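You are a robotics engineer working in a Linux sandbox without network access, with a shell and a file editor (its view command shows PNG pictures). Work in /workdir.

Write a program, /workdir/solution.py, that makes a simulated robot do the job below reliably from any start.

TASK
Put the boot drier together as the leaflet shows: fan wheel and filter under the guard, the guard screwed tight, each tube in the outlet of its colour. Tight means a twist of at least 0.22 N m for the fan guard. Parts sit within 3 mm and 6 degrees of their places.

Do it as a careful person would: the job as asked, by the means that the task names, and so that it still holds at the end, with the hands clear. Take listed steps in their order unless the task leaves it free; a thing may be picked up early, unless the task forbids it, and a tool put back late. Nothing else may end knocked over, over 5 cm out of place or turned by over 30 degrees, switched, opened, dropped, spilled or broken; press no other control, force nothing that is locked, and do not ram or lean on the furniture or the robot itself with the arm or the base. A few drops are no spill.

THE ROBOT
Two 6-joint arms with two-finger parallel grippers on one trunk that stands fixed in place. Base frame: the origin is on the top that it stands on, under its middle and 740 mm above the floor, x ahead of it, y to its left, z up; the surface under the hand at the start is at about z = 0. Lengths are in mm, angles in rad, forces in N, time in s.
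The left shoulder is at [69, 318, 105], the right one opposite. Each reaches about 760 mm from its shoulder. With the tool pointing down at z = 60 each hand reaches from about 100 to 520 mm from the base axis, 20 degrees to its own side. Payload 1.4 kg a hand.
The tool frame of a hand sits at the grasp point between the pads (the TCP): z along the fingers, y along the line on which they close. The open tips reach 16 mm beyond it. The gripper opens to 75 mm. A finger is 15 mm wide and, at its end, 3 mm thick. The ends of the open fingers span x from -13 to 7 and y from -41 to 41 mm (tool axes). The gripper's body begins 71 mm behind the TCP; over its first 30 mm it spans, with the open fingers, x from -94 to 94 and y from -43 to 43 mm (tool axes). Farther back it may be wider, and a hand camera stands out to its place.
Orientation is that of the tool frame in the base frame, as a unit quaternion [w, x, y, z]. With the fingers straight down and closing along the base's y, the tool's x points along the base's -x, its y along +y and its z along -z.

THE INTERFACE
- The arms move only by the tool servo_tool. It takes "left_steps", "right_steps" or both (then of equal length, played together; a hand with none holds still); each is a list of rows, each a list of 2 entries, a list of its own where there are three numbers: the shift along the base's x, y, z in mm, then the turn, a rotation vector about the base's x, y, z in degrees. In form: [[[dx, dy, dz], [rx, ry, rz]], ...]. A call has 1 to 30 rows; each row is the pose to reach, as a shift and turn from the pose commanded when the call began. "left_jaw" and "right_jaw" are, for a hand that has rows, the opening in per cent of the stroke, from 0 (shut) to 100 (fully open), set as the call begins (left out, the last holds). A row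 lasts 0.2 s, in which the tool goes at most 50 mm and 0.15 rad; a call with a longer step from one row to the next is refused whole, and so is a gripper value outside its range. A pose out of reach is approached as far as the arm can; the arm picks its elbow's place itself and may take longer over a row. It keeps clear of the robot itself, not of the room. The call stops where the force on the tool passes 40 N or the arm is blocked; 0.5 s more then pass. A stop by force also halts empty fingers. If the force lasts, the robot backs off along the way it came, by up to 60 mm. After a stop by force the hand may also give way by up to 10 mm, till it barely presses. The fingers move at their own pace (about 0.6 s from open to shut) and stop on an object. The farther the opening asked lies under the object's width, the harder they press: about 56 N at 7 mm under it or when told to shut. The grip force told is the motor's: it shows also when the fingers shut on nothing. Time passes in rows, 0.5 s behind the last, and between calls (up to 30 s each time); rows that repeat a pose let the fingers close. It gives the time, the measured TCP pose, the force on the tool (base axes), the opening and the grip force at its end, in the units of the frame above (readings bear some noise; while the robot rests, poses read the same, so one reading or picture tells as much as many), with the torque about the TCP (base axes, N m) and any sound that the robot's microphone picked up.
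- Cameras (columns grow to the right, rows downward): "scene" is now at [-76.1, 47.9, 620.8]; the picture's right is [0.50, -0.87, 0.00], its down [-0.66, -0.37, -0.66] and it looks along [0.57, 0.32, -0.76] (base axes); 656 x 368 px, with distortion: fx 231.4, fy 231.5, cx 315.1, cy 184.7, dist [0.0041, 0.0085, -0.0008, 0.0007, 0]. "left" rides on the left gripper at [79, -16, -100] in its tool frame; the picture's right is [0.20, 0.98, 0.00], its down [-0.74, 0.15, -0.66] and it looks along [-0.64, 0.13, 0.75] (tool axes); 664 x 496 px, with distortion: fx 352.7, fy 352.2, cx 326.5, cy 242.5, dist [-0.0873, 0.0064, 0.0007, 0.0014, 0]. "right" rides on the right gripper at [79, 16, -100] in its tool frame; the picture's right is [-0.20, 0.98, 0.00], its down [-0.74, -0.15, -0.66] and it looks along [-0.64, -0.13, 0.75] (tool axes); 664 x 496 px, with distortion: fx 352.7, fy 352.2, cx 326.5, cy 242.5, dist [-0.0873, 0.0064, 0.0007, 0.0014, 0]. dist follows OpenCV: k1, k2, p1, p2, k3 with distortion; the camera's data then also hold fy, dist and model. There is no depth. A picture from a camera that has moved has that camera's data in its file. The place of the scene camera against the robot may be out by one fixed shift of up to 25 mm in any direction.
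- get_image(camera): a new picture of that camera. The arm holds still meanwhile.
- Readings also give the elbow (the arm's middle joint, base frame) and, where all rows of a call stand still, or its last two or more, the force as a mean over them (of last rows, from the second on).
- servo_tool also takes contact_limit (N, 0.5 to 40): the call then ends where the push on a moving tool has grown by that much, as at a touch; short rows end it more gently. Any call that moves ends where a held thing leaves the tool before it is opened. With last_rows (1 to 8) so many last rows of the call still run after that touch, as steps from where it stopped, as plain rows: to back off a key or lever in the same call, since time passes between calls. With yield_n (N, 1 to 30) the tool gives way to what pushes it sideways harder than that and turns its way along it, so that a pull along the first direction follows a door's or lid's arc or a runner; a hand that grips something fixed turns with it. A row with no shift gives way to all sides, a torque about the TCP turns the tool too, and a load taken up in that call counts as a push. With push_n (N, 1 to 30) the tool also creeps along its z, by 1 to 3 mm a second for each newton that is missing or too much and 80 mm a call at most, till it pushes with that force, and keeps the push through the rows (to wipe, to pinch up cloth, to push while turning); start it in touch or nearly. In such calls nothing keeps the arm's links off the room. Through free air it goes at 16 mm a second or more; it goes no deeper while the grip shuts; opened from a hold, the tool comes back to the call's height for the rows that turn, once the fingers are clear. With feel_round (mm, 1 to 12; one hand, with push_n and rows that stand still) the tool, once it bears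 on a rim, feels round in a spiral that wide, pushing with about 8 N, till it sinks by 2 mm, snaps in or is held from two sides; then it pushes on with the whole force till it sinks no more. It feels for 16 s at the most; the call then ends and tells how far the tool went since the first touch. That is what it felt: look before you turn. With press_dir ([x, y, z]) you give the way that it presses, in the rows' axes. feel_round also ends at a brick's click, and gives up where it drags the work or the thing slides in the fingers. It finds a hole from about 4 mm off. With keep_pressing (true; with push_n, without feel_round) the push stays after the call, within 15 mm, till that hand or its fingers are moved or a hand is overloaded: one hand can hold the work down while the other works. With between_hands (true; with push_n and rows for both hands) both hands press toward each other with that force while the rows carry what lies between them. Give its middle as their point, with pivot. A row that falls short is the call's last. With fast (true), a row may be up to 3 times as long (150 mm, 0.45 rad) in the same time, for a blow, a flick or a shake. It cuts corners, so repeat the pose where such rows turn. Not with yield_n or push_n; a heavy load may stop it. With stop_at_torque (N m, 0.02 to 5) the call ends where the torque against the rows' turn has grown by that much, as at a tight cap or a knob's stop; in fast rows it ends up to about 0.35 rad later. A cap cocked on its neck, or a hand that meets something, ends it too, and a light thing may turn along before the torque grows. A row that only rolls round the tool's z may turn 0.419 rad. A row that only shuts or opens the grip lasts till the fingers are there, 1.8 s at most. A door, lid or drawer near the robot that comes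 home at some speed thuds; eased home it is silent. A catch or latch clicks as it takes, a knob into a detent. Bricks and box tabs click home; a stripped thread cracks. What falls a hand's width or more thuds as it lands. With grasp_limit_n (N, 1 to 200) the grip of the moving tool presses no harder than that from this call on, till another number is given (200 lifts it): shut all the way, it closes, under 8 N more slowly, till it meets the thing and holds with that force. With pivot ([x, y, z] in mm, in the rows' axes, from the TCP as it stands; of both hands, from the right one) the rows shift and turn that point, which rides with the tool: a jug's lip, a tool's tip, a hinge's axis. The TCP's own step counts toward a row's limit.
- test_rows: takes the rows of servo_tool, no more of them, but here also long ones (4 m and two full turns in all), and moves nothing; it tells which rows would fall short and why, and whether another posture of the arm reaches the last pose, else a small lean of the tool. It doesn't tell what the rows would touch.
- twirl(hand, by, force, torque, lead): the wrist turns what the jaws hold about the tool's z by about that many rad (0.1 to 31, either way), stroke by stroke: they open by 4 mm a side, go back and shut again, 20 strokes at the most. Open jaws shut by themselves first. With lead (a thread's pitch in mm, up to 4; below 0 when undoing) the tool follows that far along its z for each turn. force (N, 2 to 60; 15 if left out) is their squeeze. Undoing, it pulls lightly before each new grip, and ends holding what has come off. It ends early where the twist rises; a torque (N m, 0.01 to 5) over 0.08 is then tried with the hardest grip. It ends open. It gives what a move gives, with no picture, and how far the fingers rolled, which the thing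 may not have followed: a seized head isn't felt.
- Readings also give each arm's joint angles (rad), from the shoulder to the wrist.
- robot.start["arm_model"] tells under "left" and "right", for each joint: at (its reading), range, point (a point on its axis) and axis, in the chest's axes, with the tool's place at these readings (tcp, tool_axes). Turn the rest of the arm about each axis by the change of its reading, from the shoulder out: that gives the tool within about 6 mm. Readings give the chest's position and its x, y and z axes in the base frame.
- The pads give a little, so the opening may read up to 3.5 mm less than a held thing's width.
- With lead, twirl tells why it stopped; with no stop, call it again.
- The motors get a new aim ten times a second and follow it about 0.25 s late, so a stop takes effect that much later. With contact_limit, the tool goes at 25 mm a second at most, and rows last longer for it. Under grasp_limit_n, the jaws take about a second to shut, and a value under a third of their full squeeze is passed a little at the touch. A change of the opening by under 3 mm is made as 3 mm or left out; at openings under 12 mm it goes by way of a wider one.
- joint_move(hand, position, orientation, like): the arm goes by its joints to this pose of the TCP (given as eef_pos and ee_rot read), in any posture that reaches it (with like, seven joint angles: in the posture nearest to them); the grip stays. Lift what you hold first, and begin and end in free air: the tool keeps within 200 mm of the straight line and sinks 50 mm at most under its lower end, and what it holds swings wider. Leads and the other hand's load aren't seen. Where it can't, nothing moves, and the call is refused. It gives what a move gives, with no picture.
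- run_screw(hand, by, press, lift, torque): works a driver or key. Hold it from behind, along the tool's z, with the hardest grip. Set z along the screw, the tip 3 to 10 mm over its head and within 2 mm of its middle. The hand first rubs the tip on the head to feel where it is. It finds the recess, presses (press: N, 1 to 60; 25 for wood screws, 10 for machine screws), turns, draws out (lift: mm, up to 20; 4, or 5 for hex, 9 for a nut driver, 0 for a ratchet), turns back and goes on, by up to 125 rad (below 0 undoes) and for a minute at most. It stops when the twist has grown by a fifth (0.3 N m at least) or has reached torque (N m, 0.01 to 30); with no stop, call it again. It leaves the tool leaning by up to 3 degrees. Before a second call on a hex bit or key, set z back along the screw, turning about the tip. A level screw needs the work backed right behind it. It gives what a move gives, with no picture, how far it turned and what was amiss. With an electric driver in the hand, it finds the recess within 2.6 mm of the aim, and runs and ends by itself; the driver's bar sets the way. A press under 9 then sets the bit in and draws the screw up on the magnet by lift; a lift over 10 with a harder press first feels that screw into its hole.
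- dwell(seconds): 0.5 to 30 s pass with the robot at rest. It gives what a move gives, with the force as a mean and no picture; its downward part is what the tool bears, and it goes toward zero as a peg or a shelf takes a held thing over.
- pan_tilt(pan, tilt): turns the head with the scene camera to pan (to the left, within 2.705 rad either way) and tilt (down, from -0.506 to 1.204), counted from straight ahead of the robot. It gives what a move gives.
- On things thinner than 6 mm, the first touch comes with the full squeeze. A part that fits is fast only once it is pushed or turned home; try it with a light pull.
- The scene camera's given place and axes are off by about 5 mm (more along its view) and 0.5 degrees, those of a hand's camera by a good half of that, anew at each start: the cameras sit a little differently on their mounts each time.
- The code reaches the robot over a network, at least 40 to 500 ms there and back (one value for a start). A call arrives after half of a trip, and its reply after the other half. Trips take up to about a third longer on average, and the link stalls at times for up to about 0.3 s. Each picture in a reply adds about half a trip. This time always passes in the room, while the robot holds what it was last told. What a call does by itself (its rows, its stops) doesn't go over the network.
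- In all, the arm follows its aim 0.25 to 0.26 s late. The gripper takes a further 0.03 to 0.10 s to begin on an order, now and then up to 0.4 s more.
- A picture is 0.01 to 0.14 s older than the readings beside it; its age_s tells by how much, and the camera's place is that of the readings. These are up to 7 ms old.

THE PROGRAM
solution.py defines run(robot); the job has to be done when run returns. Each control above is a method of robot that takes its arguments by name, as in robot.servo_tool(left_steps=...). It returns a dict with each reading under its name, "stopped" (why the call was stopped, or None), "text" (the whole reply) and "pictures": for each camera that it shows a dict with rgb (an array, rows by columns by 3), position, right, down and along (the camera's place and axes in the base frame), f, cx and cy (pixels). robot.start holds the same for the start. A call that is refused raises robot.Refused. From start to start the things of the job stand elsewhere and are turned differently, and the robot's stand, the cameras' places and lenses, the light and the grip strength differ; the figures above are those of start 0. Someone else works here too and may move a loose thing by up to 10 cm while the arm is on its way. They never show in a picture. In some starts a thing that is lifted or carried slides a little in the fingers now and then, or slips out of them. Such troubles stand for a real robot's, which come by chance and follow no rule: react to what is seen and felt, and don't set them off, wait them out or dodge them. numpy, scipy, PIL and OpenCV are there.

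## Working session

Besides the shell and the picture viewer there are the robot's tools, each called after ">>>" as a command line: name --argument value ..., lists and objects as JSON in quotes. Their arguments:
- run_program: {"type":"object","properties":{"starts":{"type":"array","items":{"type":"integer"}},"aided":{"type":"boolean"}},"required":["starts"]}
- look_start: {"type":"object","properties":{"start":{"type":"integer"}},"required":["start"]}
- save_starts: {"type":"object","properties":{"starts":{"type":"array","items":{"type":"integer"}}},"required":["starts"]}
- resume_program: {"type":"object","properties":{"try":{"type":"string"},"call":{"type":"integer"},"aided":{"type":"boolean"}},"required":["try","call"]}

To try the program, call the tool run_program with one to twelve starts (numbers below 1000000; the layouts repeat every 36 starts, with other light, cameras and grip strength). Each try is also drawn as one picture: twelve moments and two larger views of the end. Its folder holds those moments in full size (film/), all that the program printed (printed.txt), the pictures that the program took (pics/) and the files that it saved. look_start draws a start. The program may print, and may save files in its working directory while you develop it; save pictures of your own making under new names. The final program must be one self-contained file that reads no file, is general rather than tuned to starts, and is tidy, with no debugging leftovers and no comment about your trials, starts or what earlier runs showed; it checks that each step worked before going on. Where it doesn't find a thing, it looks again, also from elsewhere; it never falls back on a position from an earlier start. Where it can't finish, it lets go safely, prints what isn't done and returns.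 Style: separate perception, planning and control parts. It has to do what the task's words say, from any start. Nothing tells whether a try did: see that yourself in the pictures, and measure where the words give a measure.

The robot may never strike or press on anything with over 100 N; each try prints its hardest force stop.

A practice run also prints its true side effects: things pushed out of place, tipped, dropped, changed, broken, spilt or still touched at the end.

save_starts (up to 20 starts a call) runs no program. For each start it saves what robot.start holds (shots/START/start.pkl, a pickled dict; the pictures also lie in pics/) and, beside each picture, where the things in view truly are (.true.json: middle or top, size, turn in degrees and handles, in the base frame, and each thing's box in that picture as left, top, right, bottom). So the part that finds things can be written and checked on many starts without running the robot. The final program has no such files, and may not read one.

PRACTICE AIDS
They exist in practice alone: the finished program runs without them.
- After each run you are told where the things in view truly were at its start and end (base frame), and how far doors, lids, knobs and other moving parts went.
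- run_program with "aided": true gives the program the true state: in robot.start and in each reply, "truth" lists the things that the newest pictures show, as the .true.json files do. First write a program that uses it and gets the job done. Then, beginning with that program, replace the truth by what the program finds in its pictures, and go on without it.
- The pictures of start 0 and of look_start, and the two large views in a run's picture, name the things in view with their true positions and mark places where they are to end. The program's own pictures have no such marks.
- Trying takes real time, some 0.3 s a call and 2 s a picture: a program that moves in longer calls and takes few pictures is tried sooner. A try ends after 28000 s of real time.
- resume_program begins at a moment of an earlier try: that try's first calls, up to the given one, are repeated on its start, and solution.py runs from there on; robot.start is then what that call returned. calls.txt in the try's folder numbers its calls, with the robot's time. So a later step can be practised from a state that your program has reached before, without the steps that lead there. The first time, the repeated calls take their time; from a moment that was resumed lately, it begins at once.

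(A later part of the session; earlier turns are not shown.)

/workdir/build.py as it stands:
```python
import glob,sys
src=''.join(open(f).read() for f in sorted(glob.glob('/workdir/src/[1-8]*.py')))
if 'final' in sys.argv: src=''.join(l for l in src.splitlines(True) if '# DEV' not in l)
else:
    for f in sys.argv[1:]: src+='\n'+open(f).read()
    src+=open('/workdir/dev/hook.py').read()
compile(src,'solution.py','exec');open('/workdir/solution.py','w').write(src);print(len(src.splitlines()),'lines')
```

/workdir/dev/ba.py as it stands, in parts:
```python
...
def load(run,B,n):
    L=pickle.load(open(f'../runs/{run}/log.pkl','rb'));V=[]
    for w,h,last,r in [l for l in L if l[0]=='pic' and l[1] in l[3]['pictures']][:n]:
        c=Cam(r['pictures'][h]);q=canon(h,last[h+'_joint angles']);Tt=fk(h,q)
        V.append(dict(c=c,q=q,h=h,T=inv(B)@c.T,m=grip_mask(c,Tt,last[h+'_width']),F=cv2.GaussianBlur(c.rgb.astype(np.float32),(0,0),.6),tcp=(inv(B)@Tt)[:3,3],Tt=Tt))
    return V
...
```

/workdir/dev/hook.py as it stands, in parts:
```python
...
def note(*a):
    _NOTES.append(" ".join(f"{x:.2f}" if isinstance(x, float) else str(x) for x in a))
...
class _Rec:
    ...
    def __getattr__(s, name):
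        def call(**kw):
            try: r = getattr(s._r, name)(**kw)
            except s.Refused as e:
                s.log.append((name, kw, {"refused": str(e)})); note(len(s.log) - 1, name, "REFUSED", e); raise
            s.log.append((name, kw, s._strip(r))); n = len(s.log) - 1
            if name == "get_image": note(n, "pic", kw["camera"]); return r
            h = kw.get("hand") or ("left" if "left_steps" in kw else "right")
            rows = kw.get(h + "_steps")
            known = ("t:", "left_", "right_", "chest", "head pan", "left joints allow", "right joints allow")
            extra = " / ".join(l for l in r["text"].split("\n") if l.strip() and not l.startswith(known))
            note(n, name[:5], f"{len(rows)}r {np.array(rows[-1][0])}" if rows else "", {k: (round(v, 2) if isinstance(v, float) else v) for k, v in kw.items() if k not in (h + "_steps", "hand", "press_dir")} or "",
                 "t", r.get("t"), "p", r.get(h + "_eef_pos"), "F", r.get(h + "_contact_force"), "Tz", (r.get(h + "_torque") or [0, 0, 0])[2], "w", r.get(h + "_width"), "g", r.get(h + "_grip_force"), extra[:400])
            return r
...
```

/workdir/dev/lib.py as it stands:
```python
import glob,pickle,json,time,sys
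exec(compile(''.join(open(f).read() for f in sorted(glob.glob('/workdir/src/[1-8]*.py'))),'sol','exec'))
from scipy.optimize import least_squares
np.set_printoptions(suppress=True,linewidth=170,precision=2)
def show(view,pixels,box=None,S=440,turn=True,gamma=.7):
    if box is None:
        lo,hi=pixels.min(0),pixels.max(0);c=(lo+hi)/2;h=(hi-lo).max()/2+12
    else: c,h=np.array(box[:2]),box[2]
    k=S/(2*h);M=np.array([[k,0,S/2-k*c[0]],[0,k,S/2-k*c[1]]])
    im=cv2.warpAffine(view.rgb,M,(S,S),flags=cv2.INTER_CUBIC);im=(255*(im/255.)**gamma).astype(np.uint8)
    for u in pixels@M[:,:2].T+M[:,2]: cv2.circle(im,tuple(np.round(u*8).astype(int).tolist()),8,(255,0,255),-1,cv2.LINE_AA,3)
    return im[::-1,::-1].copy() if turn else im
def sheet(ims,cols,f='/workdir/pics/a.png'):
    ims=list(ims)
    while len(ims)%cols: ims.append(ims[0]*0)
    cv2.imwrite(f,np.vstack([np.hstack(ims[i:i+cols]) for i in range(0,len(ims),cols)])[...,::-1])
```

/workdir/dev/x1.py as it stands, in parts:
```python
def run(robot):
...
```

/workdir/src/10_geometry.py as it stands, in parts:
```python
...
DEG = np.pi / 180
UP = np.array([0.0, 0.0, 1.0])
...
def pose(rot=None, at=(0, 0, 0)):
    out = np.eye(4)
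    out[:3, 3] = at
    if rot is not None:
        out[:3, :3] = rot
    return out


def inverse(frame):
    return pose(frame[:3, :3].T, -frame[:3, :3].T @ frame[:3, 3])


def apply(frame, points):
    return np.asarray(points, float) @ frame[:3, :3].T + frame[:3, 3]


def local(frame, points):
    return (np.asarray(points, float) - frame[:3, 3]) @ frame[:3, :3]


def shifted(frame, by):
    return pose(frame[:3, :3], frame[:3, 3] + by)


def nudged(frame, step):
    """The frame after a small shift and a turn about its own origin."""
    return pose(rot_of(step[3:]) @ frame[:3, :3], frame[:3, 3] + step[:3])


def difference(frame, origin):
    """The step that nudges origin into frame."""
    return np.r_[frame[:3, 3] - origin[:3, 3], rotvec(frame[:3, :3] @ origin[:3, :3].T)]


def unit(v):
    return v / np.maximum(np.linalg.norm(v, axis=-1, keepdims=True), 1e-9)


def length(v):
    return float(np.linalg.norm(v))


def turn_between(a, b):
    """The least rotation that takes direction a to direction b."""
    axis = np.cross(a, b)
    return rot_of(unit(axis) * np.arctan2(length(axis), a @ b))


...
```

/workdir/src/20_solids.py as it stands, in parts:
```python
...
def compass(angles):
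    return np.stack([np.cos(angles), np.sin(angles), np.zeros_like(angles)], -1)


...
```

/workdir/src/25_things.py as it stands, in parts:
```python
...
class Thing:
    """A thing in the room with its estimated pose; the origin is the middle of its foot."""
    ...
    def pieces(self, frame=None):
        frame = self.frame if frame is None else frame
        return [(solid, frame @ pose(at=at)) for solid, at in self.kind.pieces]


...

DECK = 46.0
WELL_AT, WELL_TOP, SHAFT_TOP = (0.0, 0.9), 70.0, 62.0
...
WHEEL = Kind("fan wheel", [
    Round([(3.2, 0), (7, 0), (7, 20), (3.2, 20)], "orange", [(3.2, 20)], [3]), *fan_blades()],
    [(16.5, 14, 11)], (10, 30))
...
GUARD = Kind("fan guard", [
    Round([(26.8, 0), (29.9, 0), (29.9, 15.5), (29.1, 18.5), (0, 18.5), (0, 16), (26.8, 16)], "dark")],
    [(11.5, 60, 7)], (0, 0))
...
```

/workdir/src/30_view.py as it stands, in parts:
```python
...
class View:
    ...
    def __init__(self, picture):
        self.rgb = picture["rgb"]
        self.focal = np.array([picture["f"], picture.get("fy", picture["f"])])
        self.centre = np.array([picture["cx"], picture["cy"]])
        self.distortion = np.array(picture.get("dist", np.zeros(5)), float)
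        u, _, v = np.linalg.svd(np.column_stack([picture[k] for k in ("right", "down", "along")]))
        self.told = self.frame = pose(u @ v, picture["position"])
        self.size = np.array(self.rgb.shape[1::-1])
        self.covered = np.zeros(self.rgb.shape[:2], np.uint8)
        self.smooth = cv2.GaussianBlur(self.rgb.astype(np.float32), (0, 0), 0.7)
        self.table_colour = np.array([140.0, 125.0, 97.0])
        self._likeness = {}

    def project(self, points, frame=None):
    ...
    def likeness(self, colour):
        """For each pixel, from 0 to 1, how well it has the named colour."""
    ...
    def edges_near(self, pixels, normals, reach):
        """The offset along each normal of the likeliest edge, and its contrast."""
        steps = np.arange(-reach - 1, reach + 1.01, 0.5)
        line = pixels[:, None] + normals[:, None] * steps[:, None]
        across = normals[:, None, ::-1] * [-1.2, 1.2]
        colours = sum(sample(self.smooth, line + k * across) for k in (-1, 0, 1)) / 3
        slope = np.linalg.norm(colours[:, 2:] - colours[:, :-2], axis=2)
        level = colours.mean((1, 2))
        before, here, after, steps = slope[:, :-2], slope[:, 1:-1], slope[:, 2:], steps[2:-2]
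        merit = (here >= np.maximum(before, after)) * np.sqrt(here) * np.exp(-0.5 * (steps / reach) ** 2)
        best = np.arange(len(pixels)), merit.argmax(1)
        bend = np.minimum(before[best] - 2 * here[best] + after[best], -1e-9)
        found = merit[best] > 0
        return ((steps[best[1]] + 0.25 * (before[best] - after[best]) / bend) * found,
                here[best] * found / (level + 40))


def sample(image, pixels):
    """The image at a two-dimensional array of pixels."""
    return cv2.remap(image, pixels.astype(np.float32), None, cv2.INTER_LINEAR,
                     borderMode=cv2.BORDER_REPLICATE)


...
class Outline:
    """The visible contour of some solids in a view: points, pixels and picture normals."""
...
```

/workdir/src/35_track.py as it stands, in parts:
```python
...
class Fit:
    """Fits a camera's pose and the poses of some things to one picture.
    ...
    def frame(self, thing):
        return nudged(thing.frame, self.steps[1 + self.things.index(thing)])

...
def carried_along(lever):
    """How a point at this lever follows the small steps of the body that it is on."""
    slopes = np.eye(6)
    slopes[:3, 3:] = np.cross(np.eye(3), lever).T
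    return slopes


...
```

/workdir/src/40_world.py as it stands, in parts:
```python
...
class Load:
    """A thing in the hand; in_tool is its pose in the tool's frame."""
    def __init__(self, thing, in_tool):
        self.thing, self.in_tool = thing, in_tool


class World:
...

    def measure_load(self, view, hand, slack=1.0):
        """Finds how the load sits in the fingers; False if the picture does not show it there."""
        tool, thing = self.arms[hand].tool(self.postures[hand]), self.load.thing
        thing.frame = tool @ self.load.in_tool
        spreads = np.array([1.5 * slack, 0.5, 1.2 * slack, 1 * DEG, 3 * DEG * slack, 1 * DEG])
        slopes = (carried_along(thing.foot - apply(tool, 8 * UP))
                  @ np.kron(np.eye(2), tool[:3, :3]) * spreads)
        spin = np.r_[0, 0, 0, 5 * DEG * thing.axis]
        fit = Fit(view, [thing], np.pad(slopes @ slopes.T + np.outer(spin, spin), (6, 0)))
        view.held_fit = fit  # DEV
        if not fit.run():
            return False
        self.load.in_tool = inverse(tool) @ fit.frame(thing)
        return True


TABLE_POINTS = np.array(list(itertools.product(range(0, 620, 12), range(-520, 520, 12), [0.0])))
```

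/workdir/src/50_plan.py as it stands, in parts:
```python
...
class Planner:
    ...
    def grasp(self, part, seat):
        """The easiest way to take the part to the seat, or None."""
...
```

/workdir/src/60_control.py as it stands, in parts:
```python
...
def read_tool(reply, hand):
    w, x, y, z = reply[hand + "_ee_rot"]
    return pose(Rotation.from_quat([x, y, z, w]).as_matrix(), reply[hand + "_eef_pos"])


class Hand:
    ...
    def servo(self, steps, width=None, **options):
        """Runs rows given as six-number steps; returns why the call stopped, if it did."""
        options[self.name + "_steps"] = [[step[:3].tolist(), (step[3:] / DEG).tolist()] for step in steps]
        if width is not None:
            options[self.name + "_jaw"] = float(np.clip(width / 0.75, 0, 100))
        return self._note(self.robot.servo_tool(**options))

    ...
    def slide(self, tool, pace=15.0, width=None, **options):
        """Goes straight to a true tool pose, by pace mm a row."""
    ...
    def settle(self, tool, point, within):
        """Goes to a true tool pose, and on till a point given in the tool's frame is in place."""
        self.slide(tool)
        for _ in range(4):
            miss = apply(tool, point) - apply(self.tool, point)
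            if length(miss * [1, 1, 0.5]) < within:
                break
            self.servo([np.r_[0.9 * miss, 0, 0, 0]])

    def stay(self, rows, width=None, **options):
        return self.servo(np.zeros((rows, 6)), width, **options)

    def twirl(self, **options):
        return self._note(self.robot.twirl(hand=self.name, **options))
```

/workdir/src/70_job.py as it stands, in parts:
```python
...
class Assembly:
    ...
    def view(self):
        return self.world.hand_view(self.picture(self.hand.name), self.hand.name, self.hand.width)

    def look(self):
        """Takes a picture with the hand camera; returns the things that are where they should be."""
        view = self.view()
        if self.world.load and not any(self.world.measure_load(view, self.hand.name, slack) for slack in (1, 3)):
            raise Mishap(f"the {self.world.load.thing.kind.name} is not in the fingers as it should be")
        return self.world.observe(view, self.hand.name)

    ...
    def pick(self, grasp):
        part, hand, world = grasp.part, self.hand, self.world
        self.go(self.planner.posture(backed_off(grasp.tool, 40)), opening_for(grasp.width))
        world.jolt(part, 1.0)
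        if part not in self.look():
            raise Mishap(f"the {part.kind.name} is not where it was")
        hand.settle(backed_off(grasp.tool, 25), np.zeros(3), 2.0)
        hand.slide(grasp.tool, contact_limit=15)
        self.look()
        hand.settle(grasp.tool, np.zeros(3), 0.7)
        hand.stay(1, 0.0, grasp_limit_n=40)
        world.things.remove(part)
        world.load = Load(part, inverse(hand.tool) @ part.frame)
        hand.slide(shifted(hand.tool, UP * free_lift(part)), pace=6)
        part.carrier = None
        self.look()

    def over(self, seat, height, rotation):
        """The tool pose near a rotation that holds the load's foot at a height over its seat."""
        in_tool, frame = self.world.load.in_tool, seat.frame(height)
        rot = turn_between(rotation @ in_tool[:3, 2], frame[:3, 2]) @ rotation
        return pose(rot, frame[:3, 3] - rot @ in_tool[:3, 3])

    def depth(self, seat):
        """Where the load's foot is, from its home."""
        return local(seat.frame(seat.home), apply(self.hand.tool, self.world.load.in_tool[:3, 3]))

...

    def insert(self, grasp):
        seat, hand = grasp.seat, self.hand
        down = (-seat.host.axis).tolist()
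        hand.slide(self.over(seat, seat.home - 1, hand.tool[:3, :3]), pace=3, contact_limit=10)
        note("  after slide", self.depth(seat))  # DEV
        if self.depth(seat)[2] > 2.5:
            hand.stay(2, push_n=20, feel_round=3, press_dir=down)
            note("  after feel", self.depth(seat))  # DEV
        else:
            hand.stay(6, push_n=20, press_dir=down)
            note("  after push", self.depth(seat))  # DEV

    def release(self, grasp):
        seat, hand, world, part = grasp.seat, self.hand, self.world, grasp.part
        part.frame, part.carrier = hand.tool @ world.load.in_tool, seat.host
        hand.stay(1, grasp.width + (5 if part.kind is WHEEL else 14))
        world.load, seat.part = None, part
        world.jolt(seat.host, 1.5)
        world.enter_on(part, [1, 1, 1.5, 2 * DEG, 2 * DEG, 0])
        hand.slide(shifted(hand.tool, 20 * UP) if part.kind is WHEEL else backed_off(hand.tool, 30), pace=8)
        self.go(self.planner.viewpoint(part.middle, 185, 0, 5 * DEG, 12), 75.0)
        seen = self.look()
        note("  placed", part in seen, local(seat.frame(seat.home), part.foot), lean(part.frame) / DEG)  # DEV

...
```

>>> run_program --starts '[0,1]' --aided true

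```text
start 0: the program ran to its end; ended at 126 s after 95 calls; force stops 0; side effects: none; picture: runs/009_start0/film.png
truly, at the start (base frame, mm): fan wheel middle [381.0, 386.0, 10.0], turned -122.0 degrees; air filter middle [333.0, 331.0, 6.0], turned -120.0 degrees; charcoal pot middle [343.0, 433.0, 15.0], turned -97.0 degrees; charcoal pot middle [234.0, 355.0, 15.0], turned -172.0 degrees; glove tube middle [547.0, 583.0, 45.0], turned -95.0 degrees; glove nozzle middle [265.0, 28.0, 42.0], turned -115.0 degrees; boot tube middle [626.0, 576.0, 60.0], turned -95.0 degrees; boot nozzle middle [337.0, -6.0, 37.0], turned -115.0 degrees; boot tube middle [620.0, 506.0, 60.0], turned -95.0 degrees; boot nozzle middle [307.0, -69.0, 37.0], turned -115.0 degrees; glove tube middle [541.0, 513.0, 45.0], turned -95.0 degrees; glove nozzle middle [235.0, -35.0, 42.0], turned -115.0 degrees; fan guard middle [257.0, 274.0, 10.0], turned -127.0 degrees; nozzle holder middle [286.0, -21.0, 11.0], turned -115.0 degrees; tube board middle [583.0, 544.0, 11.0], turned -95.0 degrees
truly, at the end (base frame, mm): fan wheel middle [381.0, 386.0, 10.0], turned -122.0 degrees; air filter middle [333.0, 331.0, 6.0], turned -120.0 degrees; charcoal pot middle [343.0, 433.0, 15.0], turned -97.0 degrees; charcoal pot middle [234.0, 355.0, 15.0], turned -172.0 degrees; glove tube middle [547.0, 583.0, 45.0], turned -95.0 degrees; glove nozzle middle [265.0, 28.0, 42.0], turned -115.0 degrees; boot tube middle [626.0, 576.0, 60.0], turned -95.0 degrees; boot nozzle middle [337.0, -6.0, 37.0], turned -115.0 degrees; boot tube middle [620.0, 506.0, 60.0], turned -95.0 degrees; boot nozzle middle [307.0, -69.0, 37.0], turned -115.0 degrees; glove tube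 middle [541.0, 513.0, 45.0], turned -95.0 degrees; glove nozzle middle [235.0, -35.0, 42.0], turned -115.0 degrees; fan guard middle [257.0, 274.0, 10.0], turned -127.0 degrees; blower base middle [431.0, 233.0, 35.0], turned -135.0 degrees; nozzle holder middle [286.0, -21.0, 11.0], turned -115.0 degrees; tube board middle [583.0, 544.0, 11.0], turned -95.0 degrees
calls 96 mishaps []

start 1: the program ran to its end; ended at 123 s after 95 calls; force stops 0; side effects: none; picture: runs/009_start1/film.png
truly, at the start (base frame, mm): fan wheel middle [443.0, 409.0, 10.0], turned -123.0 degrees; air filter middle [339.0, 338.0, 6.0], turned -129.0 degrees; charcoal pot middle [398.0, 440.0, 15.0], turned -135.0 degrees; charcoal pot middle [192.0, 238.0, 15.0], turned -145.0 degrees; glove tube middle [575.0, 586.0, 45.0], turned -131.0 degrees; glove nozzle middle [221.0, 74.0, 42.0], turned -136.0 degrees; boot tube middle [636.0, 534.0, 60.0], turned -131.0 degrees; boot nozzle middle [277.0, 17.0, 37.0], turned -136.0 degrees; boot tube middle [591.0, 481.0, 60.0], turned -131.0 degrees; boot nozzle middle [227.0, -32.0, 37.0], turned -136.0 degrees; glove tube middle [530.0, 533.0, 45.0], turned -131.0 degrees; glove nozzle middle [171.0, 25.0, 42.0], turned -136.0 degrees; fan guard middle [293.0, 253.0, 10.0], turned -144.0 degrees; leaflet middle [621.0, -17.0, 133.0], turned -137.0 degrees; nozzle holder middle [224.0, 21.0, 11.0], turned -136.0 degrees; tube board middle [583.0, 533.0, 11.0], turned -131.0 degrees
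truly, at the end (base frame, mm): fan wheel middle [443.0, 409.0, 10.0], turned -123.0 degrees; air filter middle [339.0, 338.0, 6.0], turned -129.0 degrees; charcoal pot middle [192.0, 238.0, 15.0], turned -145.0 degrees; glove tube middle [575.0, 586.0, 45.0], turned -131.0 degrees; glove nozzle middle [221.0, 74.0, 42.0], turned -136.0 degrees; boot tube middle [636.0, 534.0, 60.0], turned -131.0 degrees; boot nozzle middle [277.0, 17.0, 37.0], turned -136.0 degrees; boot tube middle [591.0, 481.0, 60.0], turned -131.0 degrees; boot nozzle middle [227.0, -32.0, 37.0], turned -136.0 degrees; glove tube middle [530.0, 533.0, 45.0], turned -131.0 degrees; glove nozzle middle [171.0, 25.0, 42.0], turned -136.0 degrees; fan guard middle [293.0, 253.0, 10.0], turned -144.0 degrees; blower base middle [431.0, 233.0, 35.0], turned -135.0 degrees; nozzle holder middle [224.0, 21.0, 11.0], turned -136.0 degrees; tube board middle [583.0, 533.0, 11.0], turned -131.0 degrees; leaflet middle [621.0, -17.0, 133.0], turned -137.0 degrees
calls 96 mishaps []
```

```bash
cd /workdir; paste <(grep '^D' runs/009_start0/notes.txt | tr -s ' ' | sed 's/\. / /g') <(grep '^D' runs/010_start1/notes.txt| tr -s ' '| sed 's/\. / /g' | cut -d']' -f1)
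```

```text
D 0.00 [ 6 6 -6 -5 9 9.] [-0.2 1.1 -0.9] 30.00	
D 0.00 [ 6 6 -6 -5 9 9.] [-0.2 0.3 -0.3] 30.90	
D 40.00 [38 34 35 32 40 39.] [-5.1 -0.6 -2.2] 31.90	
D 40.00 [39 36 37 34 41 40.] [-0.6 0.1 -2.2] 32.80	
D 40.00 [39 36 37 34 41 40.] [-0.8 -0.3 -0.1] 33.80	
D 36.00 [37 37 41 39 38 38.] [-1.4 0.6 -0.8] 34.70	
D 32.00 [33 35 35 33 37 35.] [3.6 0.9 3 ] 35.70	
D 28.00 [33 34 34 31 36 31.] [4.9 0.3 1.7] 36.60	
D 24.00 [30 33 30 28 35 29.] [ 2.3 -0.4 0.8] 37.60	
D 20.00 [25 25 21 20 27 22.] [ 3.7 -0.5 0.6] 38.50	
D 16.00 [19 24 19 19 21 17.] [2 1.3 1.6] 39.50	
D 12.00 [17 24 19 19 18 15.] [-2.8 0.9 -1.6] 40.40	
D 8.00 [11 18 18 16 10 15.] [-2.7 0.6 -1.6] 41.40	
D 4.00 [ 6 18 16 15 9 10.] [-1 1.4 -0.1] 42.30	
D 0.00 [ 2 3 -1 -1 5 1.] [2.4 0.2 0.9] 43.30	
D -4.00 [-1 3 -1 -1 6 -2.] [-1 0.3 -0.3] 44.20	
D -4.00 [-1 3 -1 -1 6 -2.] [ 0.2 0.4 -0.2] 45.20	
D -4.00 [-1 3 -1 -1 6 -2.] [ 0.7 0.3 -0.2] 46.20	
D 0.00 [ 0 2 -2 -3 6 -1.] [0.8 0.3 0.8] 47.10	
D 4.00 [ 2 6 7 7 5 -1.] [-1 0.1 -1.7] 48.00	
D 8.00 [5 6 7 8 6 1.] [-1.6 -1.3 -0.5] 49.00	
D 12.00 [10 10 10 9 13 12.] [-2.5 -0.6 -1.4] 50.00	
D 16.00 [14 11 13 10 14 15.] [ 0.4 -1.2 0.7] 50.90	
D 20.00 [16 12 12 12 15 18.] [-1.8 0.4 -0.6] 51.80	
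D 24.00 [20 17 17 16 18 17.] [-0.8 -1.7 -1.2] 52.80	
D 28.00 [25 23 22 21 25 25.] [-5.4 0.7 -2.9] 53.70	
D 28.00 [26 24 24 21 25 26.] [-1 -0.9 -0.5] 54.70	
D 29.00 [26 24 24 21 25 26.] [-1.1 -0.1 0 ] 55.60	
D 30.00 [28 23 22 20 26 28.] [ 0 1.1 -0.1] 56.60	
D 31.00 [29 27 27 28 26 26.] [-1.1 -1.4 -0.8] 57.50	
D 32.00 [28 27 27 28 26 27.] [-2.2 -0.4 -0.3] 58.50	
D 0.00 [ 3 14 11 8 6 2.] [-1.9 1.1 -1.9] 59.50	
D 0.00 [ 2 14 11 8 6 3.] [ 1.2 -0.3 -0.2] 60.50	
D 0.00 [ 2 14 11 8 6 3.] [2 0.5 0.6] 61.50	
D 15.00 [13 10 8 12 17 16.] [-2.1 -0.9 -1 ] 62.40	
D 15.00 [12 9 6 9 14 15.] [-1.8 -0.1 -0.4] 63.40	
D -15.00 [-12 -8 -13 -11 -11 -10.] [-2.8 1.7 -1.6] 64.50	
D -15.00 [-14 -10 -16 -13 -12 -11.] [-0.2 -0.2 0.3] 65.50	
D -15.00 [-14 -10 -16 -13 -12 -11.] [ 1 -0.1 -0.3] 76.20	
D 0.00 [ 1 2 2 -1 -0 -3.] [ 0.3 -0.5 0.2] 80.30	
D 0.00 [ 1 1 1 -1 -0 -3.] [-0.5 0.5 0 ] 81.20	
D 40.00 [36 35 34 35 36 29.] [-2.6 -0.6 -1.3] 82.20	
D 40.00 [36 35 35 36 36 31.] [-1.2 -0.9 -0.6] 83.10	
D 40.00 [36 35 35 36 36 31.] [-0.6 -1.6 -0.4] 84.10	
D 36.00 [34 34 34 34 35 35.] [-0.3 -0.9 -1.1] 85.00	
D 32.00 [34 34 33 34 35 35.] [ 0.1 -0.6 -0.3] 85.90	
D 28.00 [31 32 31 29 33 32.] [ 0.9 0.8 -0.5] 86.90	
D 24.00 [27 31 30 28 25 26.] [4.6 1 1.6] 87.80	
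D 20.00 [24 30 30 26 25 25.] [0.8 0.3 0.6] 88.80	
D 16.00 [18 17 20 19 22 21.] [ 1.8 0.5 -0.2] 89.70	
D 12.00 [14 18 20 16 14 18.] [1.4 2.3 0.6] 90.70	
D 8.00 [15 18 20 17 16 19.] [0.7 0.2 0.5] 91.60	
D 4.00 [ 8 17 17 14 7 12.] [ 5 -0.1 1.2] 92.60	
D 0.00 [ 3 11 7 8 5 5.] [-1.5 1.7 -0.9] 93.50	
D -4.00 [-1 1 -1 -2 2 1.] [ 0.6 -0.5 1 ] 94.50	
D -4.00 [-1 1 -1 -2 2 1.] [0.6 0.9 0.3] 95.40	
D -4.00 [-1 1 -1 -2 2 3.] [1.4 0.4 0.8] 96.40	
D 0.00 [ 6 1 -3 -2 6 3.] [-4.3 -0.8 -2.3] 97.40	
D 4.00 [3 3 1 1 4 3.] [-0.5 0.2 -0.2] 98.30	
D 8.00 [5 8 6 7 4 5.] [-4.8 0.3 -1.6] 99.30	
D 12.00 [5 8 7 7 4 5.] [-1.7 -0.4 -0.4] 100.20	
D 16.00 [15 9 9 8 12 10.] [-1.2 -0.7 -0.8] 101.10	
D 20.00 [17 12 14 15 14 14.] [-3.7 -1.7 -2.8] 102.10	
D 24.00 [22 17 19 20 24 24.] [-4.9 -0.4 -2.8] 103.00	
D 28.00 [24 19 20 21 20 25.] [-1.5 -0.6 -0.3] 104.00	
D 28.00 [24 19 20 21 20 25.] [-0.8 -0.6 -1.2] 104.90	
D 29.00 [24 23 24 25 21 26.] [-0.9 -0.2 -0.5] 105.90	
D 30.00 [24 28 30 26 21 26.] [-0.7 -0.7 -0.1] 106.80	
D 31.00 [29 27 29 25 30 30.] [-1 0.3 -0.4] 107.80	
D 32.00 [30 31 33 31 29 32.] [-1.4 -1.4 -0.7] 108.70	
D 0.00 [7 5 5 2 4 3.] [-0.7 0.9 -0.8] 109.70	
D 0.00 [7 5 5 2 4 3.] [ 0.6 0.5 -0.1] 110.60	
D 0.00 [7 5 5 2 4 3.] [1.1 0.2 0.6] 111.60	
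D 15.00 [18 10 12 13 16 17.] [-1.4 -0.9 0 ] 112.50	
D 15.00 [17 10 12 13 14 16.] [-1.3 -0.1 -0.5] 113.40	
D -15.00 [-8 -5 -5 -8 -8 -6.] [ 3.4 -0.4 1.8] 114.40	
D -15.00 [ -9 -5 -7 -10 -8 -7.] [ 0.9 -0.8 -0.8] 115.30	
D -15.00 [ -9 -5 -8 -10 -8 -7.] [ 0.9 0.2 -0.1] 126.10	grep: runs/010_start1/notes.txt: No such file or directory
```

```bash
cd /workdir/dev && cat > x1a.py <<'EOF'
from lib import *
np.set_printoptions(precision=1,floatmode='fixed',sign=' ')
out=[]
for r in('009_start0','009_start1'):
    L=pickle.load(open(f'../runs/{r}/log.pkl','rb'));C=None;o=[]
    for n,kw,rep in L:
        if n=='joint_move':
            w,x,y,z=kw['orientation'];C=pose(Rotation.from_quat([x,y,z,w]).as_matrix(),kw['position'])
        elif n=='servo_tool' and C is not None:
            st=np.ravel(kw['left_steps'][-1])*[1,1,1,DEG,DEG,DEG];C=nudged(C,st);e=difference(read_tool(rep,'left'),C)
            o.append((st[:3],f"{e[:3]} {e[3:]/DEG}"))
    out.append(o)
for a,b in list(zip(*out))[:40]: print(a[0],'|',a[1],'|',b[1])
EOF
python x1a.py; python - <<'EOF'
import pickle
L=pickle.load(open('/workdir/runs/008_start0/log.pkl','rb'))
print(L[37][2]['text'])
EOF
```

```text
[ 0.0  0.0  0.0] | [ 0.2  1.1 -3.6] [-0.3  0.4 -0.3] | [ 0.3  0.4 -1.2] [-0.4  0.4 -0.3]
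[ 0.0  0.0  0.0] | [ 0.2  1.1 -3.6] [-0.3  0.4 -0.3] | [ 0.3  0.4 -1.2] [-0.5  0.5 -0.3]
[ 1.4  9.9 -4.0] | [ 0.6 -0.8  1.0] [-0.1 -0.5 -0.1] | [-0.9 -1.2  1.1] [-0.3 -0.3  0.0]
[ 0.0  0.0  0.0] | [ 0.6 -0.7  0.8] [-0.1 -0.4 -0.1] | [-0.9 -1.1  1.4] [-0.2 -0.3  0.0]
[ 0.0  0.0  0.0] | [ 0.6 -0.6  0.8] [-0.1 -0.4 -0.1] | [-0.8 -1.1  1.4] [-0.2 -0.3  0.0]
[-0.1 -1.0  0.4] | [ 0.5  0.1  0.9] [-0.1 -0.0 -0.1] | [-0.6 -0.1  0.9] [ 0.0 -0.0 -0.1]
[-0.1 -1.0  0.4] | [ 0.6 -0.3 -0.3] [-0.2  0.1 -0.2] | [-0.6 -0.2  1.0] [-0.1  0.2 -0.2]
[-0.1 -1.0  0.4] | [ 0.8  0.6 -0.6] [-0.4  0.2 -0.0] | [ 0.0  0.6 -0.6] [-0.2  0.2 -0.3]
[-0.1 -1.0  0.4] | [ 0.6  0.4 -1.5] [-0.5  0.4 -0.2] | [ 0.0 -0.3 -1.7] [-0.3  0.3  0.1]
[-0.1 -1.0  0.4] | [ 0.5  0.8 -1.3] [-0.3  0.2  0.0] | [ 0.1 -0.2 -2.1] [ 0.1  0.6 -0.1]
[-0.1 -1.0  0.4] | [ 0.2  0.3 -2.0] [-0.2  0.5  0.0] | [ 0.7  0.5 -1.8] [-0.0  0.2 -0.3]
[-0.1 -1.0  0.4] | [ 0.4  0.8 -2.5] [-0.2  0.7 -0.0] | [ 0.9  1.0 -1.6] [ 0.0  0.4  0.0]
[-0.1 -1.0  0.4] | [ 0.5  0.9 -1.0] [ 0.1  0.5 -0.3] | [ 0.5  0.4 -2.5] [-0.2  0.6 -0.1]
[-0.1 -1.0  0.4] | [ 0.4  0.2 -1.8] [-0.1  0.7 -0.3] | [ 1.2 -0.7 -1.2] [-0.2  0.2 -0.1]
[-0.2 -1.0  0.4] | [ 0.1 -0.0 -1.3] [-0.2  0.2 -0.0] | [ 0.8 -0.6 -1.9] [-0.3  0.5 -0.2]
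[-0.2 -1.0  0.4] | [ 0.2 -0.3 -1.6] [-0.4  0.4 -0.1] | [ 0.7 -0.6 -0.9] [-0.3  0.3 -0.3]
[ 0.0  0.0  0.0] | [ 0.2 -0.3 -1.6] [-0.4  0.4 -0.1] | [ 0.7 -0.6 -1.0] [-0.3  0.3 -0.3]
[ 0.0  0.0  0.0] | [ 0.2 -0.3 -1.6] [-0.4  0.4 -0.1] | [ 0.7 -0.6 -1.0] [-0.3  0.3 -0.3]
[ 0.2  1.0 -0.4] | [ 0.3 -1.0 -1.2] [-0.3  0.1 -0.1] | [ 0.1 -0.2 -0.8] [-0.2  0.1 -0.0]
[ 0.2  1.0 -0.4] | [-0.3 -1.2 -0.1] [-0.1  0.2  0.1] | [ 0.1 -1.0 -0.3] [-0.2 -0.2  0.0]
[ 0.1  1.0 -0.4] | [-0.3 -1.2  0.4] [-0.0 -0.1  0.2] | [ 0.0 -0.5  0.0] [-0.1 -0.1  0.1]
[ 0.1  1.0 -0.4] | [ 0.2 -0.8  0.5] [-0.1 -0.2 -0.1] | [-0.1 -1.0  0.4] [ 0.0 -0.3  0.1]
[ 0.1  1.0 -0.4] | [ 0.4 -0.7  1.1] [ 0.0 -0.4 -0.1] | [-0.3 -0.6 -0.1] [ 0.2 -0.2  0.3]
[ 0.1  1.0 -0.4] | [-0.1 -0.6  0.6] [ 0.2 -0.5  0.0] | [-0.5 -0.6 -0.3] [ 0.3 -0.1  0.0]
[ 0.1  1.0 -0.4] | [ 0.0 -0.8  0.7] [ 0.1 -0.5  0.3] | [ 0.1 -0.6  0.5] [ 0.0 -0.4  0.3]
[ 0.1  1.0 -0.4] | [ 0.1 -0.6  0.5] [ 0.1 -0.4  0.1] | [ 0.2 -0.5  0.9] [ 0.2 -0.6  0.3]
[ 0.0  0.0  0.0] | [ 0.6 -0.4  0.2] [ 0.1 -0.4  0.1] | [ 0.2 -0.6  0.9] [ 0.2 -0.6  0.3]
[ 0.0  0.2 -0.1] | [ 0.6 -0.7  0.3] [ 0.1 -0.4  0.1] | [-0.4 -0.5  0.1] [ 0.2 -0.3 -0.0]
[ 0.0  0.2 -0.1] | [ 0.3 -0.0  0.4] [ 0.1 -0.5  0.1] | [-0.4 -0.7  0.3] [ 0.3 -0.4  0.0]
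[ 0.0  0.2 -0.1] | [-0.3 -0.3  0.4] [ 0.2 -0.2  0.2] | [-0.4 -1.0  0.4] [ 0.3 -0.4  0.0]
[ 0.0  0.2 -0.1] | [-0.2 -0.7  0.5] [ 0.2 -0.3  0.1] | [-0.1 -1.2  0.2] [ 0.4 -0.3 -0.1]
[-1.1 -7.9  3.2] | [ 1.0  0.1 -2.1] [-0.2  0.7 -0.0] | [ 0.8  0.6 -1.1] [-0.2  0.4  0.1]
[ 0.0  0.0  0.0] | [ 0.9 -0.1 -2.0] [-0.2  0.7 -0.2] | [ 0.7  0.5 -1.3] [-0.1  0.5  0.1]
[ 0.0  0.0  0.0] | [ 0.9 -0.1 -2.0] [-0.2  0.7 -0.2] | [ 0.7  0.5 -1.3] [-0.1  0.5  0.1]
[ 0.5  3.7 -1.5] | [-1.0 -0.9 -0.3] [-0.1 -0.0 -0.2] | [ 0.1 -1.5  0.1] [ 0.0 -0.2 -0.1]
[ 0.0  0.0  0.0] | [-1.0 -0.9 -0.2] [ 0.0 -0.2 -0.2] | [ 0.1 -1.5  0.0] [ 0.1 -0.0 -0.0]
[-1.1 -7.4  3.1] | [-0.4  0.6 -2.0] [-0.1  0.6 -0.2] | [ 0.9  0.2 -1.9] [-0.1  0.2  0.0]
[ 0.0  0.0  0.0] | [-0.5  0.2 -1.9] [-0.1  0.4 -0.2] | [ 0.8 -0.0 -2.1] [-0.1  0.2  0.0]
[-98.9  73.5 -34.5] | [ 2.5 -0.8 -0.8] [ 0.3  0.2 -0.0] | [ 2.1 -1.8 -0.0] [ 0.4 -0.2 -0.1]
[ 0.0  0.0  0.0] | [ 0.6  0.2  0.0] [-0.0 -0.0  0.2] | [ 0.9 -0.3  1.6] [ 0.1 -0.3  0.0]
t: 72.6
left_eef_pos: [434.5, 227.7, 88.4]
left_ee_rot: [0.2, 0.109, 0.974, -0.017]
left_contact_force: [0.4, 2.3, 13.5]
left_mean force: [-3.07, 1.13, 9.47]
left_torque: [-0.01, 0.14, 0.01]
left_width: 12.6
left_grip_force: 33.5
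left_joint angles: [0.194, 0.22, 0.0, 1.735, 0.782, 1.571, -0.03]
left_elbow: [136.1, 285.0, 363.0]
right_eef_pos: [394.2, -296.4, 121.3]
right_ee_rot: [-0.023, 0.0, 1.0, 0.002]
right_contact_force: [0.2, -0.4, -1.2]
right_mean force: [0.25, 0.0, 0.18]
right_torque: [0.0, -0.03, 0.0]
right_width: 74.9
right_grip_force: 0.1
right_joint angles: [0.007, 0.464, 0.0, 1.276, 1.45, 1.567, 0.009]
right_elbow: [198.1, -298.8, 341.0]
left joints allow a turn about the tool's z of: [2.094, -2.094]
the left tool went since the first touch: [0.3, -0.2, -0.1]
chest position: [-0.1, -0.1, 105.0]
chest axes: [[1.0, 0.0, 0.0002], [0.0, 1.0, 0.0001], [-0.0002, -0.0001, 1.0]]
head pan, tilt: [0.518, 0.857]
```

```bash
cd /workdir && cat >> dev/replay.py <<'EOF'
if 'zoom' in args:
    ims=[]
    for n,v,pcs in _SHOTS:
        if n in want:
            c=v.project(apply(v.frame@inverse(A.hand.arm.mount),(0,0,20)));S=640;k=S/190;M=np.array([[k,0,S/2-k*c[0]],[0,k,S/2-k*c[1]]])
            im=cv2.warpAffine((255*(v.rgb/255.)**.65).astype(np.uint8),M,(S,S),flags=cv2.INTER_CUBIC)
            for u in Outline(v,v.frame,pcs,pcs).pixels@M[:,:2].T+M[:,2]: cv2.circle(im,tuple(np.round(u*8).astype(int).tolist()),9,(0,255,255),-1,cv2.LINE_AA,3)
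            im=im[::-1,::-1].copy();cv2.putText(im,str(n),(5,25),0,.8,(0,255,0),2);ims.append(im)
    c=min(3,len(ims))
    while len(ims)%c: ims.append(ims[0]*0)
    cv2.imwrite('/workdir/pics/a.png',np.vstack([np.hstack(ims[i:i+c]) for i in range(0,len(ims),c)])[...,::-1])
EOF
python dev/replay.py 008 19 25 30 zoom
```

```text
calls 31 mishaps []
```

View /workdir/pics/a.png

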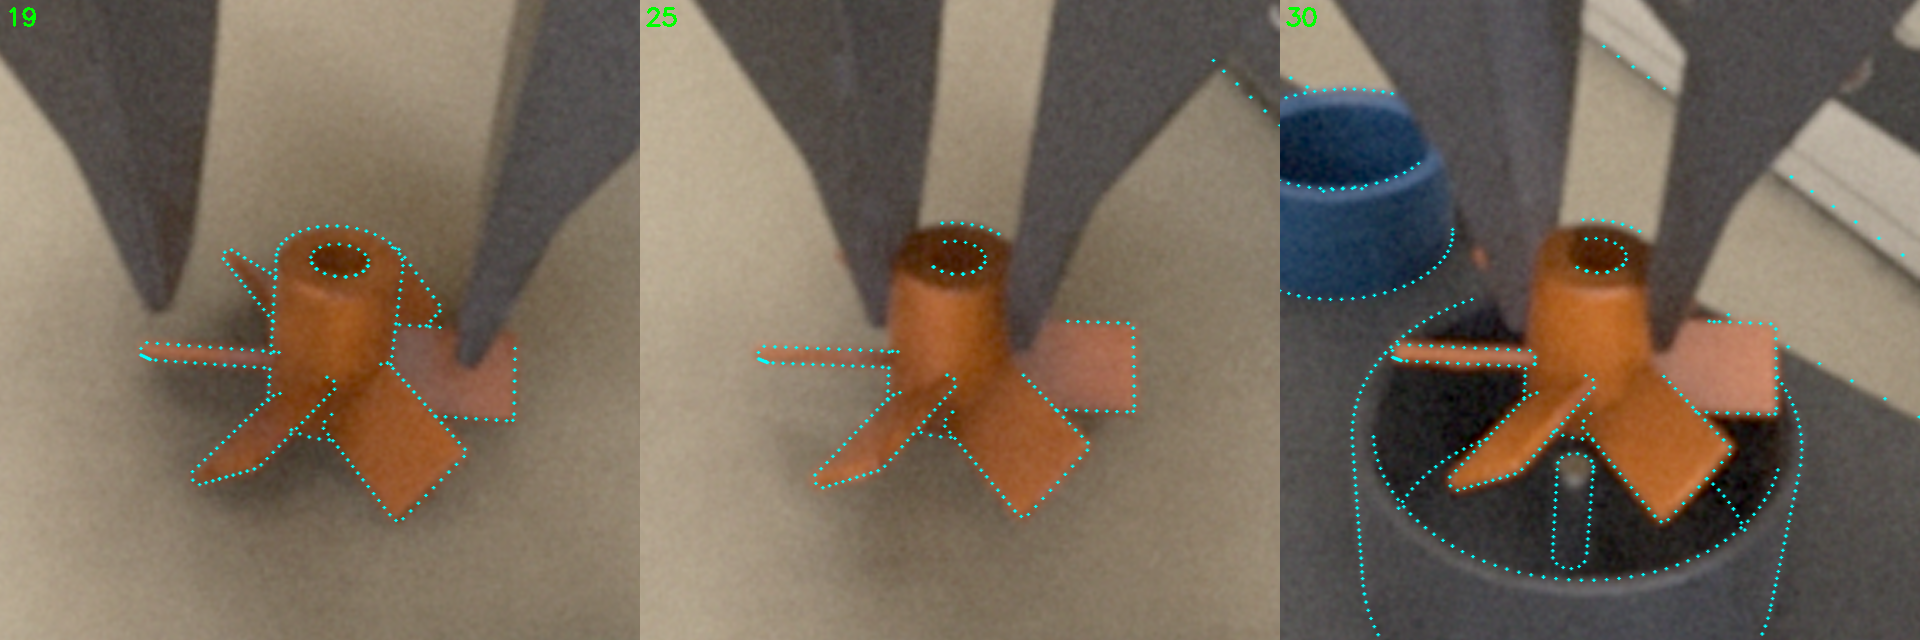

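```bash
cd /workdir && cat > dev/gam.py <<'EOF'
import sys;sys.argv=['x','008','15','19','25','27','30']
exec(open('/workdir/dev/replay.py').read())
arm=A.hand.arm;ld=A.world.load
for n,v,pcs in _SHOTS:
    W=[f for s,f in pcs if s is WHEEL.pieces[0][0]][0];tool=v.frame@inverse(arm.mount)
    print(n,'believed',local(tool,W[:3,3]))
    for g in(1,1.5,2.2):
        v.likeness('orange');v.gradients
        v.smooth=cv2.GaussianBlur((128*(v.rgb/128.)**g).astype(np.float32),(0,0),.7)
        t=Thing(WHEEL,W);f=Fit(v,[t],np.diag(np.r_[np.zeros(6),5,5,5,.02,.02,.1]**2));f.run()
        print('   ',g,local(tool,f.frame(t)[:3,3]),length(f.frame(t)[:3,3]-v.frame[:3,3]).__round__(1),np.sqrt(np.diag(np.linalg.inv(f.information[6:,6:])))[:3])
print(arm.mount[:3,3],arm.told_mount[:3,3])
EOF
python dev/gam.py
```

```text
calls 31 mishaps []
15 believed [ 9.4  1.1 62.3]
    1 [ 9.3  1.1 62.6] 175.5 [0.8 0.4 0.8]
    1.5 [ 9.3  1.1 62.5] 175.5 [0.7 0.4 0.8]
    2.2 [ 8.9  1.1 63.1] 176.2 [0.7 0.4 0.8]
19 believed [ 6.9 -2.4 26.3]
    1 [ 6.5 -2.3 26.7] 144.1 [0.6 0.3 0.5]
    1.5 [ 6.3 -2.3 26.9] 144.5 [0.6 0.3 0.5]
    2.2 [ 6.2 -2.2 27.1] 144.7 [0.6 0.3 0.5]
25 believed [ 7.3 -0.  25.6]
    1 [ 8.1 -0.2 24.3] 141.5 [0.5 0.3 0.5]
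    1.5 [ 8.  -0.1 24.5] 141.8 [0.5 0.3 0.5]
    2.2 [ 7.7 -0.  24.9] 142.2 [0.5 0.3 0.5]
27 believed [ 8.4 -0.1 23.8]
    1 [ 9.  -0.1 22.7] 139.7 [0.6 0.2 0.5]
    1.5 [ 8.4 -0.2 23.6] 140.8 [0.6 0.2 0.4]
    2.2 [ 7.7 -0.2 24.7] 142.0 [0.6 0.2 0.4]
30 believed [ 8.9 -0.1 22.9]
    1 [ 9.1 -0.1 22.6] 139.5 [0.5 0.2 0.5]
    1.5 [ 8.4 -0.1 23.7] 140.9 [0.5 0.2 0.5]
    2.2 [ 7.6 -0.1 25. ] 142.3 [0.5 0.2 0.5]
[ 76.  -15.4 -98.9] [  78.5  -16.7 -100.2]
```

```bash
cd /workdir && python - <<'EOF'
s=open('src/30_view.py').read()
s=s.replace('''        self.table_colour = np.array(''','''        self.linear = cv2.GaussianBlur(128 * (self.rgb / np.float32(128)) ** 2.2, (0, 0), 0.7)
        self.table_colour = np.array(''')
s=s.replace('''        colours = sum(sample(self.smooth, line + k * across) for k in (-1, 0, 1)) / 3
        slope = np.linalg.norm(colours[:, 2:] - colours[:, :-2], axis=2)
        level = colours.mean((1, 2))
        before, here, after, steps = slope[:, :-2], slope[:, 1:-1], slope[:, 2:], steps[2:-2]
        merit = (here >= np.maximum(before, after)) * np.sqrt(here) * np.exp(-0.5 * (steps / reach) ** 2)
''','''        colours = sum(sample(self.linear, line + k * across) for k in (-1, 0, 1)) / 3
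        slope = np.linalg.norm(colours[:, 2:] - colours[:, :-2], axis=2)
        before, here, after, steps = slope[:, :-2], slope[:, 1:-1], slope[:, 2:], steps[2:-2]
        contrast = (here >= np.maximum(before, after)) * here / (2.9 * colours[:, 2:-2].mean(2) + 20)
        merit = np.sqrt(contrast) * np.exp(-0.5 * (steps / reach) ** 2)
''').replace('''        found = merit[best] > 0
        return ((steps[best[1]] + 0.25 * (before[best] - after[best]) / bend) * found,
                here[best] * found / (level + 40))
''','''        offset = steps[best[1]] + 0.25 * (before[best] - after[best]) / bend
        return offset * (merit[best] > 0), contrast[best]
''')
open('src/30_view.py','w').write(s)

s=open('src/25_things.py').read()
s=s.replace('DECK = 46.0','DECK = 45.0')
open('src/25_things.py','w').write(s)

s=open('src/40_world.py').read()
s=s.replace('''        self.thing, self.in_tool = thing, in_tool
''','''        self.thing, self.in_tool, self.as_taken = thing, in_tool, in_tool
''')
a=s.index('    def measure_load');b=s.index('TABLE_POINTS =')
s=s[:a]+'''    def measure_load(self, view, hand, slack=1.0):
        """Finds how the load sits in the fingers; False if the picture does not show it there."""
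        tool, thing = self.arms[hand].tool(self.postures[hand]), self.load.thing
        thing.frame = tool @ self.load.as_taken
        spreads = np.array([0.4 * slack, 0.5, 0.4 * slack, 1 * DEG, 2 * DEG * slack, 1 * DEG])
        slopes = (carried_along(thing.foot - apply(tool, 8 * UP))
                  @ np.kron(np.eye(2), tool[:3, :3]) * spreads)
        slopes = np.c_[slopes, np.kron(np.diag([1.5 * slack, 5 * DEG]), thing.axis[:, None])]
        fit = Fit(view, [thing], np.pad(slopes @ slopes.T, (6, 0)))
        view.held_fit = fit  # DEV
        if not fit.run():
            return False
        self.load.in_tool = inverse(tool) @ fit.frame(thing)
        return True


def squared_up(in_tool):
    """A round thing's pose in the tool's frame once the pads have shut on it."""
    axis = in_tool[:3, 2]
    return pose(turn_between(axis, unit(axis * [1, 0, 1])) @ in_tool[:3, :3], in_tool[:3, 3] * [1, 0, 1])


'''+s[b:]
open('src/40_world.py','w').write(s)

s=open('src/60_control.py').read()
s=s.replace('''        for _ in range(4):
            miss = apply(tool, point) - apply(self.tool, point)
            if length(miss * [1, 1, 0.5]) < within:''','''        for _ in range(5):
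            miss = apply(tool, point) - apply(self.tool, point)
            if length(miss[:2]) < within and abs(miss[2]) < within + 0.7:''').replace('0.9 * miss','0.8 * miss')
s=s.replace('''    def twirl(''','''    def stir(self, radius):
        """Spirals out to a radius and back, level."""
        radii = np.r_[np.linspace(1.2, radius, 24), np.linspace(radius, 0, 7)[1:]]
        return self.servo(np.pad(compass(np.arange(30) * np.pi / 3.5) * radii[:, None], ((0, 0), (0, 3))))

    def twirl(''')
open('src/60_control.py','w').write(s)

s=open('src/70_job.py').read()
s=s.replace('Load(part, inverse(hand.tool) @ part.frame)','Load(part, squared_up(inverse(hand.tool) @ part.frame))')
a=s.index('    def insert');b=s.index('    def release')
s=s[:a]+'''    def insert(self, grasp):
        seat, hand = grasp.seat, self.hand
        down = (-seat.host.axis).tolist()
        entry = min(seat.mouth, SHAFT_TOP) if seat.kind is WHEEL else seat.mouth
        hand.slide(self.over(seat, entry - 5, hand.tool[:3, :3]), pace=2)
        note("  after slide", self.depth(seat), entry - seat.home)  # DEV
        for radius in (3, 5):
            if self.depth(seat)[2] > entry - seat.home - 2:
                hand.stir(radius)
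                note("  after stir", self.depth(seat))  # DEV
        hand.slide(shifted(hand.tool, -UP * self.depth(seat)[2]), pace=3)
        note("  after down", self.depth(seat))  # DEV
        hand.stay(10, push_n=8 if seat.kind is GUARD else 25, press_dir=down)
        note("  after push", self.depth(seat))  # DEV
        hand.stay(8, yield_n=2)
        note("  after yield", self.depth(seat))  # DEV
        self.look()
        note("  after look", self.depth(seat))  # DEV

'''+s[b:]
open('src/70_job.py','w').write(s)
s=open('dev/hook.py').read()
s=s.replace('''known = ("t:", "left_", "right_", "chest", "head pan", "left joints allow", "right joints allow")''','''known = ("t:", "chest", "head pan", "left joints allow", "right joints allow") + tuple(a + b for a in ("left_", "right_") for b in ("eef", "ee_", "contact", "mean f", "torque", "width", "grip_f", "joint", "elbow"))''')
open('dev/hook.py','w').write(s)
EOF
python build.py
```

```text
1713 lines
```

>>> run_program --starts '[0]' --aided true

```text
start 0: the program ran to its end; ended at 64 s after 42 calls; force stops 0; side effects: airer fan is still touched; picture: runs/010_start0/film.png
truly, at the start (base frame, mm): fan wheel middle [381.0, 386.0, 10.0], turned -122.0 degrees; air filter middle [333.0, 331.0, 6.0], turned -120.0 degrees; charcoal pot middle [343.0, 433.0, 15.0], turned -97.0 degrees; charcoal pot middle [234.0, 355.0, 15.0], turned -172.0 degrees; glove tube middle [547.0, 583.0, 45.0], turned -95.0 degrees; glove nozzle middle [265.0, 28.0, 42.0], turned -115.0 degrees; boot tube middle [626.0, 576.0, 60.0], turned -95.0 degrees; boot nozzle middle [337.0, -6.0, 37.0], turned -115.0 degrees; boot tube middle [620.0, 506.0, 60.0], turned -95.0 degrees; boot nozzle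 middle [307.0, -69.0, 37.0], turned -115.0 degrees; glove tube middle [541.0, 513.0, 45.0], turned -95.0 degrees; glove nozzle middle [235.0, -35.0, 42.0], turned -115.0 degrees; fan guard middle [257.0, 274.0, 10.0], turned -127.0 degrees; nozzle holder middle [286.0, -21.0, 11.0], turned -115.0 degrees; tube board middle [583.0, 544.0, 11.0], turned -95.0 degrees
truly, at the end (base frame, mm): fan wheel middle [432.0, 233.0, 55.0], turned -154.0 degrees; air filter middle [333.0, 331.0, 6.0], turned -120.0 degrees; charcoal pot middle [343.0, 433.0, 15.0], turned -97.0 degrees; charcoal pot middle [234.0, 355.0, 15.0], turned -172.0 degrees; glove nozzle middle [265.0, 28.0, 42.0], turned -115.0 degrees; boot nozzle middle [337.0, -6.0, 37.0], turned -115.0 degrees; boot tube middle [620.0, 506.0, 60.0], turned -95.0 degrees; boot nozzle middle [307.0, -69.0, 37.0], turned -115.0 degrees; glove tube middle [541.0, 513.0, 45.0], turned -95.0 degrees; glove nozzle middle [235.0, -35.0, 42.0], turned -115.0 degrees; fan guard middle [257.0, 274.0, 10.0], turned -127.0 degrees; blower base middle [431.0, 233.0, 35.0], turned -135.0 degrees; nozzle holder middle [286.0, -21.0, 11.0], turned -115.0 degrees; leaflet middle [722.0, 123.0, 133.0], turned -153.0 degrees; tube board middle [583.0, 544.0, 11.0], turned -95.0 degrees
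, line 1656, in run
    Assembly(robot).run()
    ~~~~~~~~~~~~~~~~~~~^^
  File "solution.py", line 1644, in run
    self.fit([Seat(WHEEL, base, WELL_AT, WELL_TOP, DECK)])
    ~~~~~~~~^^^^^^^^^^^^^^^^^^^^^^^^^^^^^^^^^^^^^^^^^^^^^^
  File "solution.py", line 1636, in fit
    self.insert(grasp)
    ~~~~~~~~~~~^^^^^^^
  File "solution.py", line 1612, in insert
    self.look()
    ~~~~~~~~~^^
  File "solution.py", line 1529, in look
    raise Mishap(f"the {self.world.load.thing.kind.name} is not in the fingers as it should be")
<run_path>.Mishap: the fan wheel is not in the fingers as it should be

calls 43 mishaps ['the fan wheel is not in the fingers as it should be']
```

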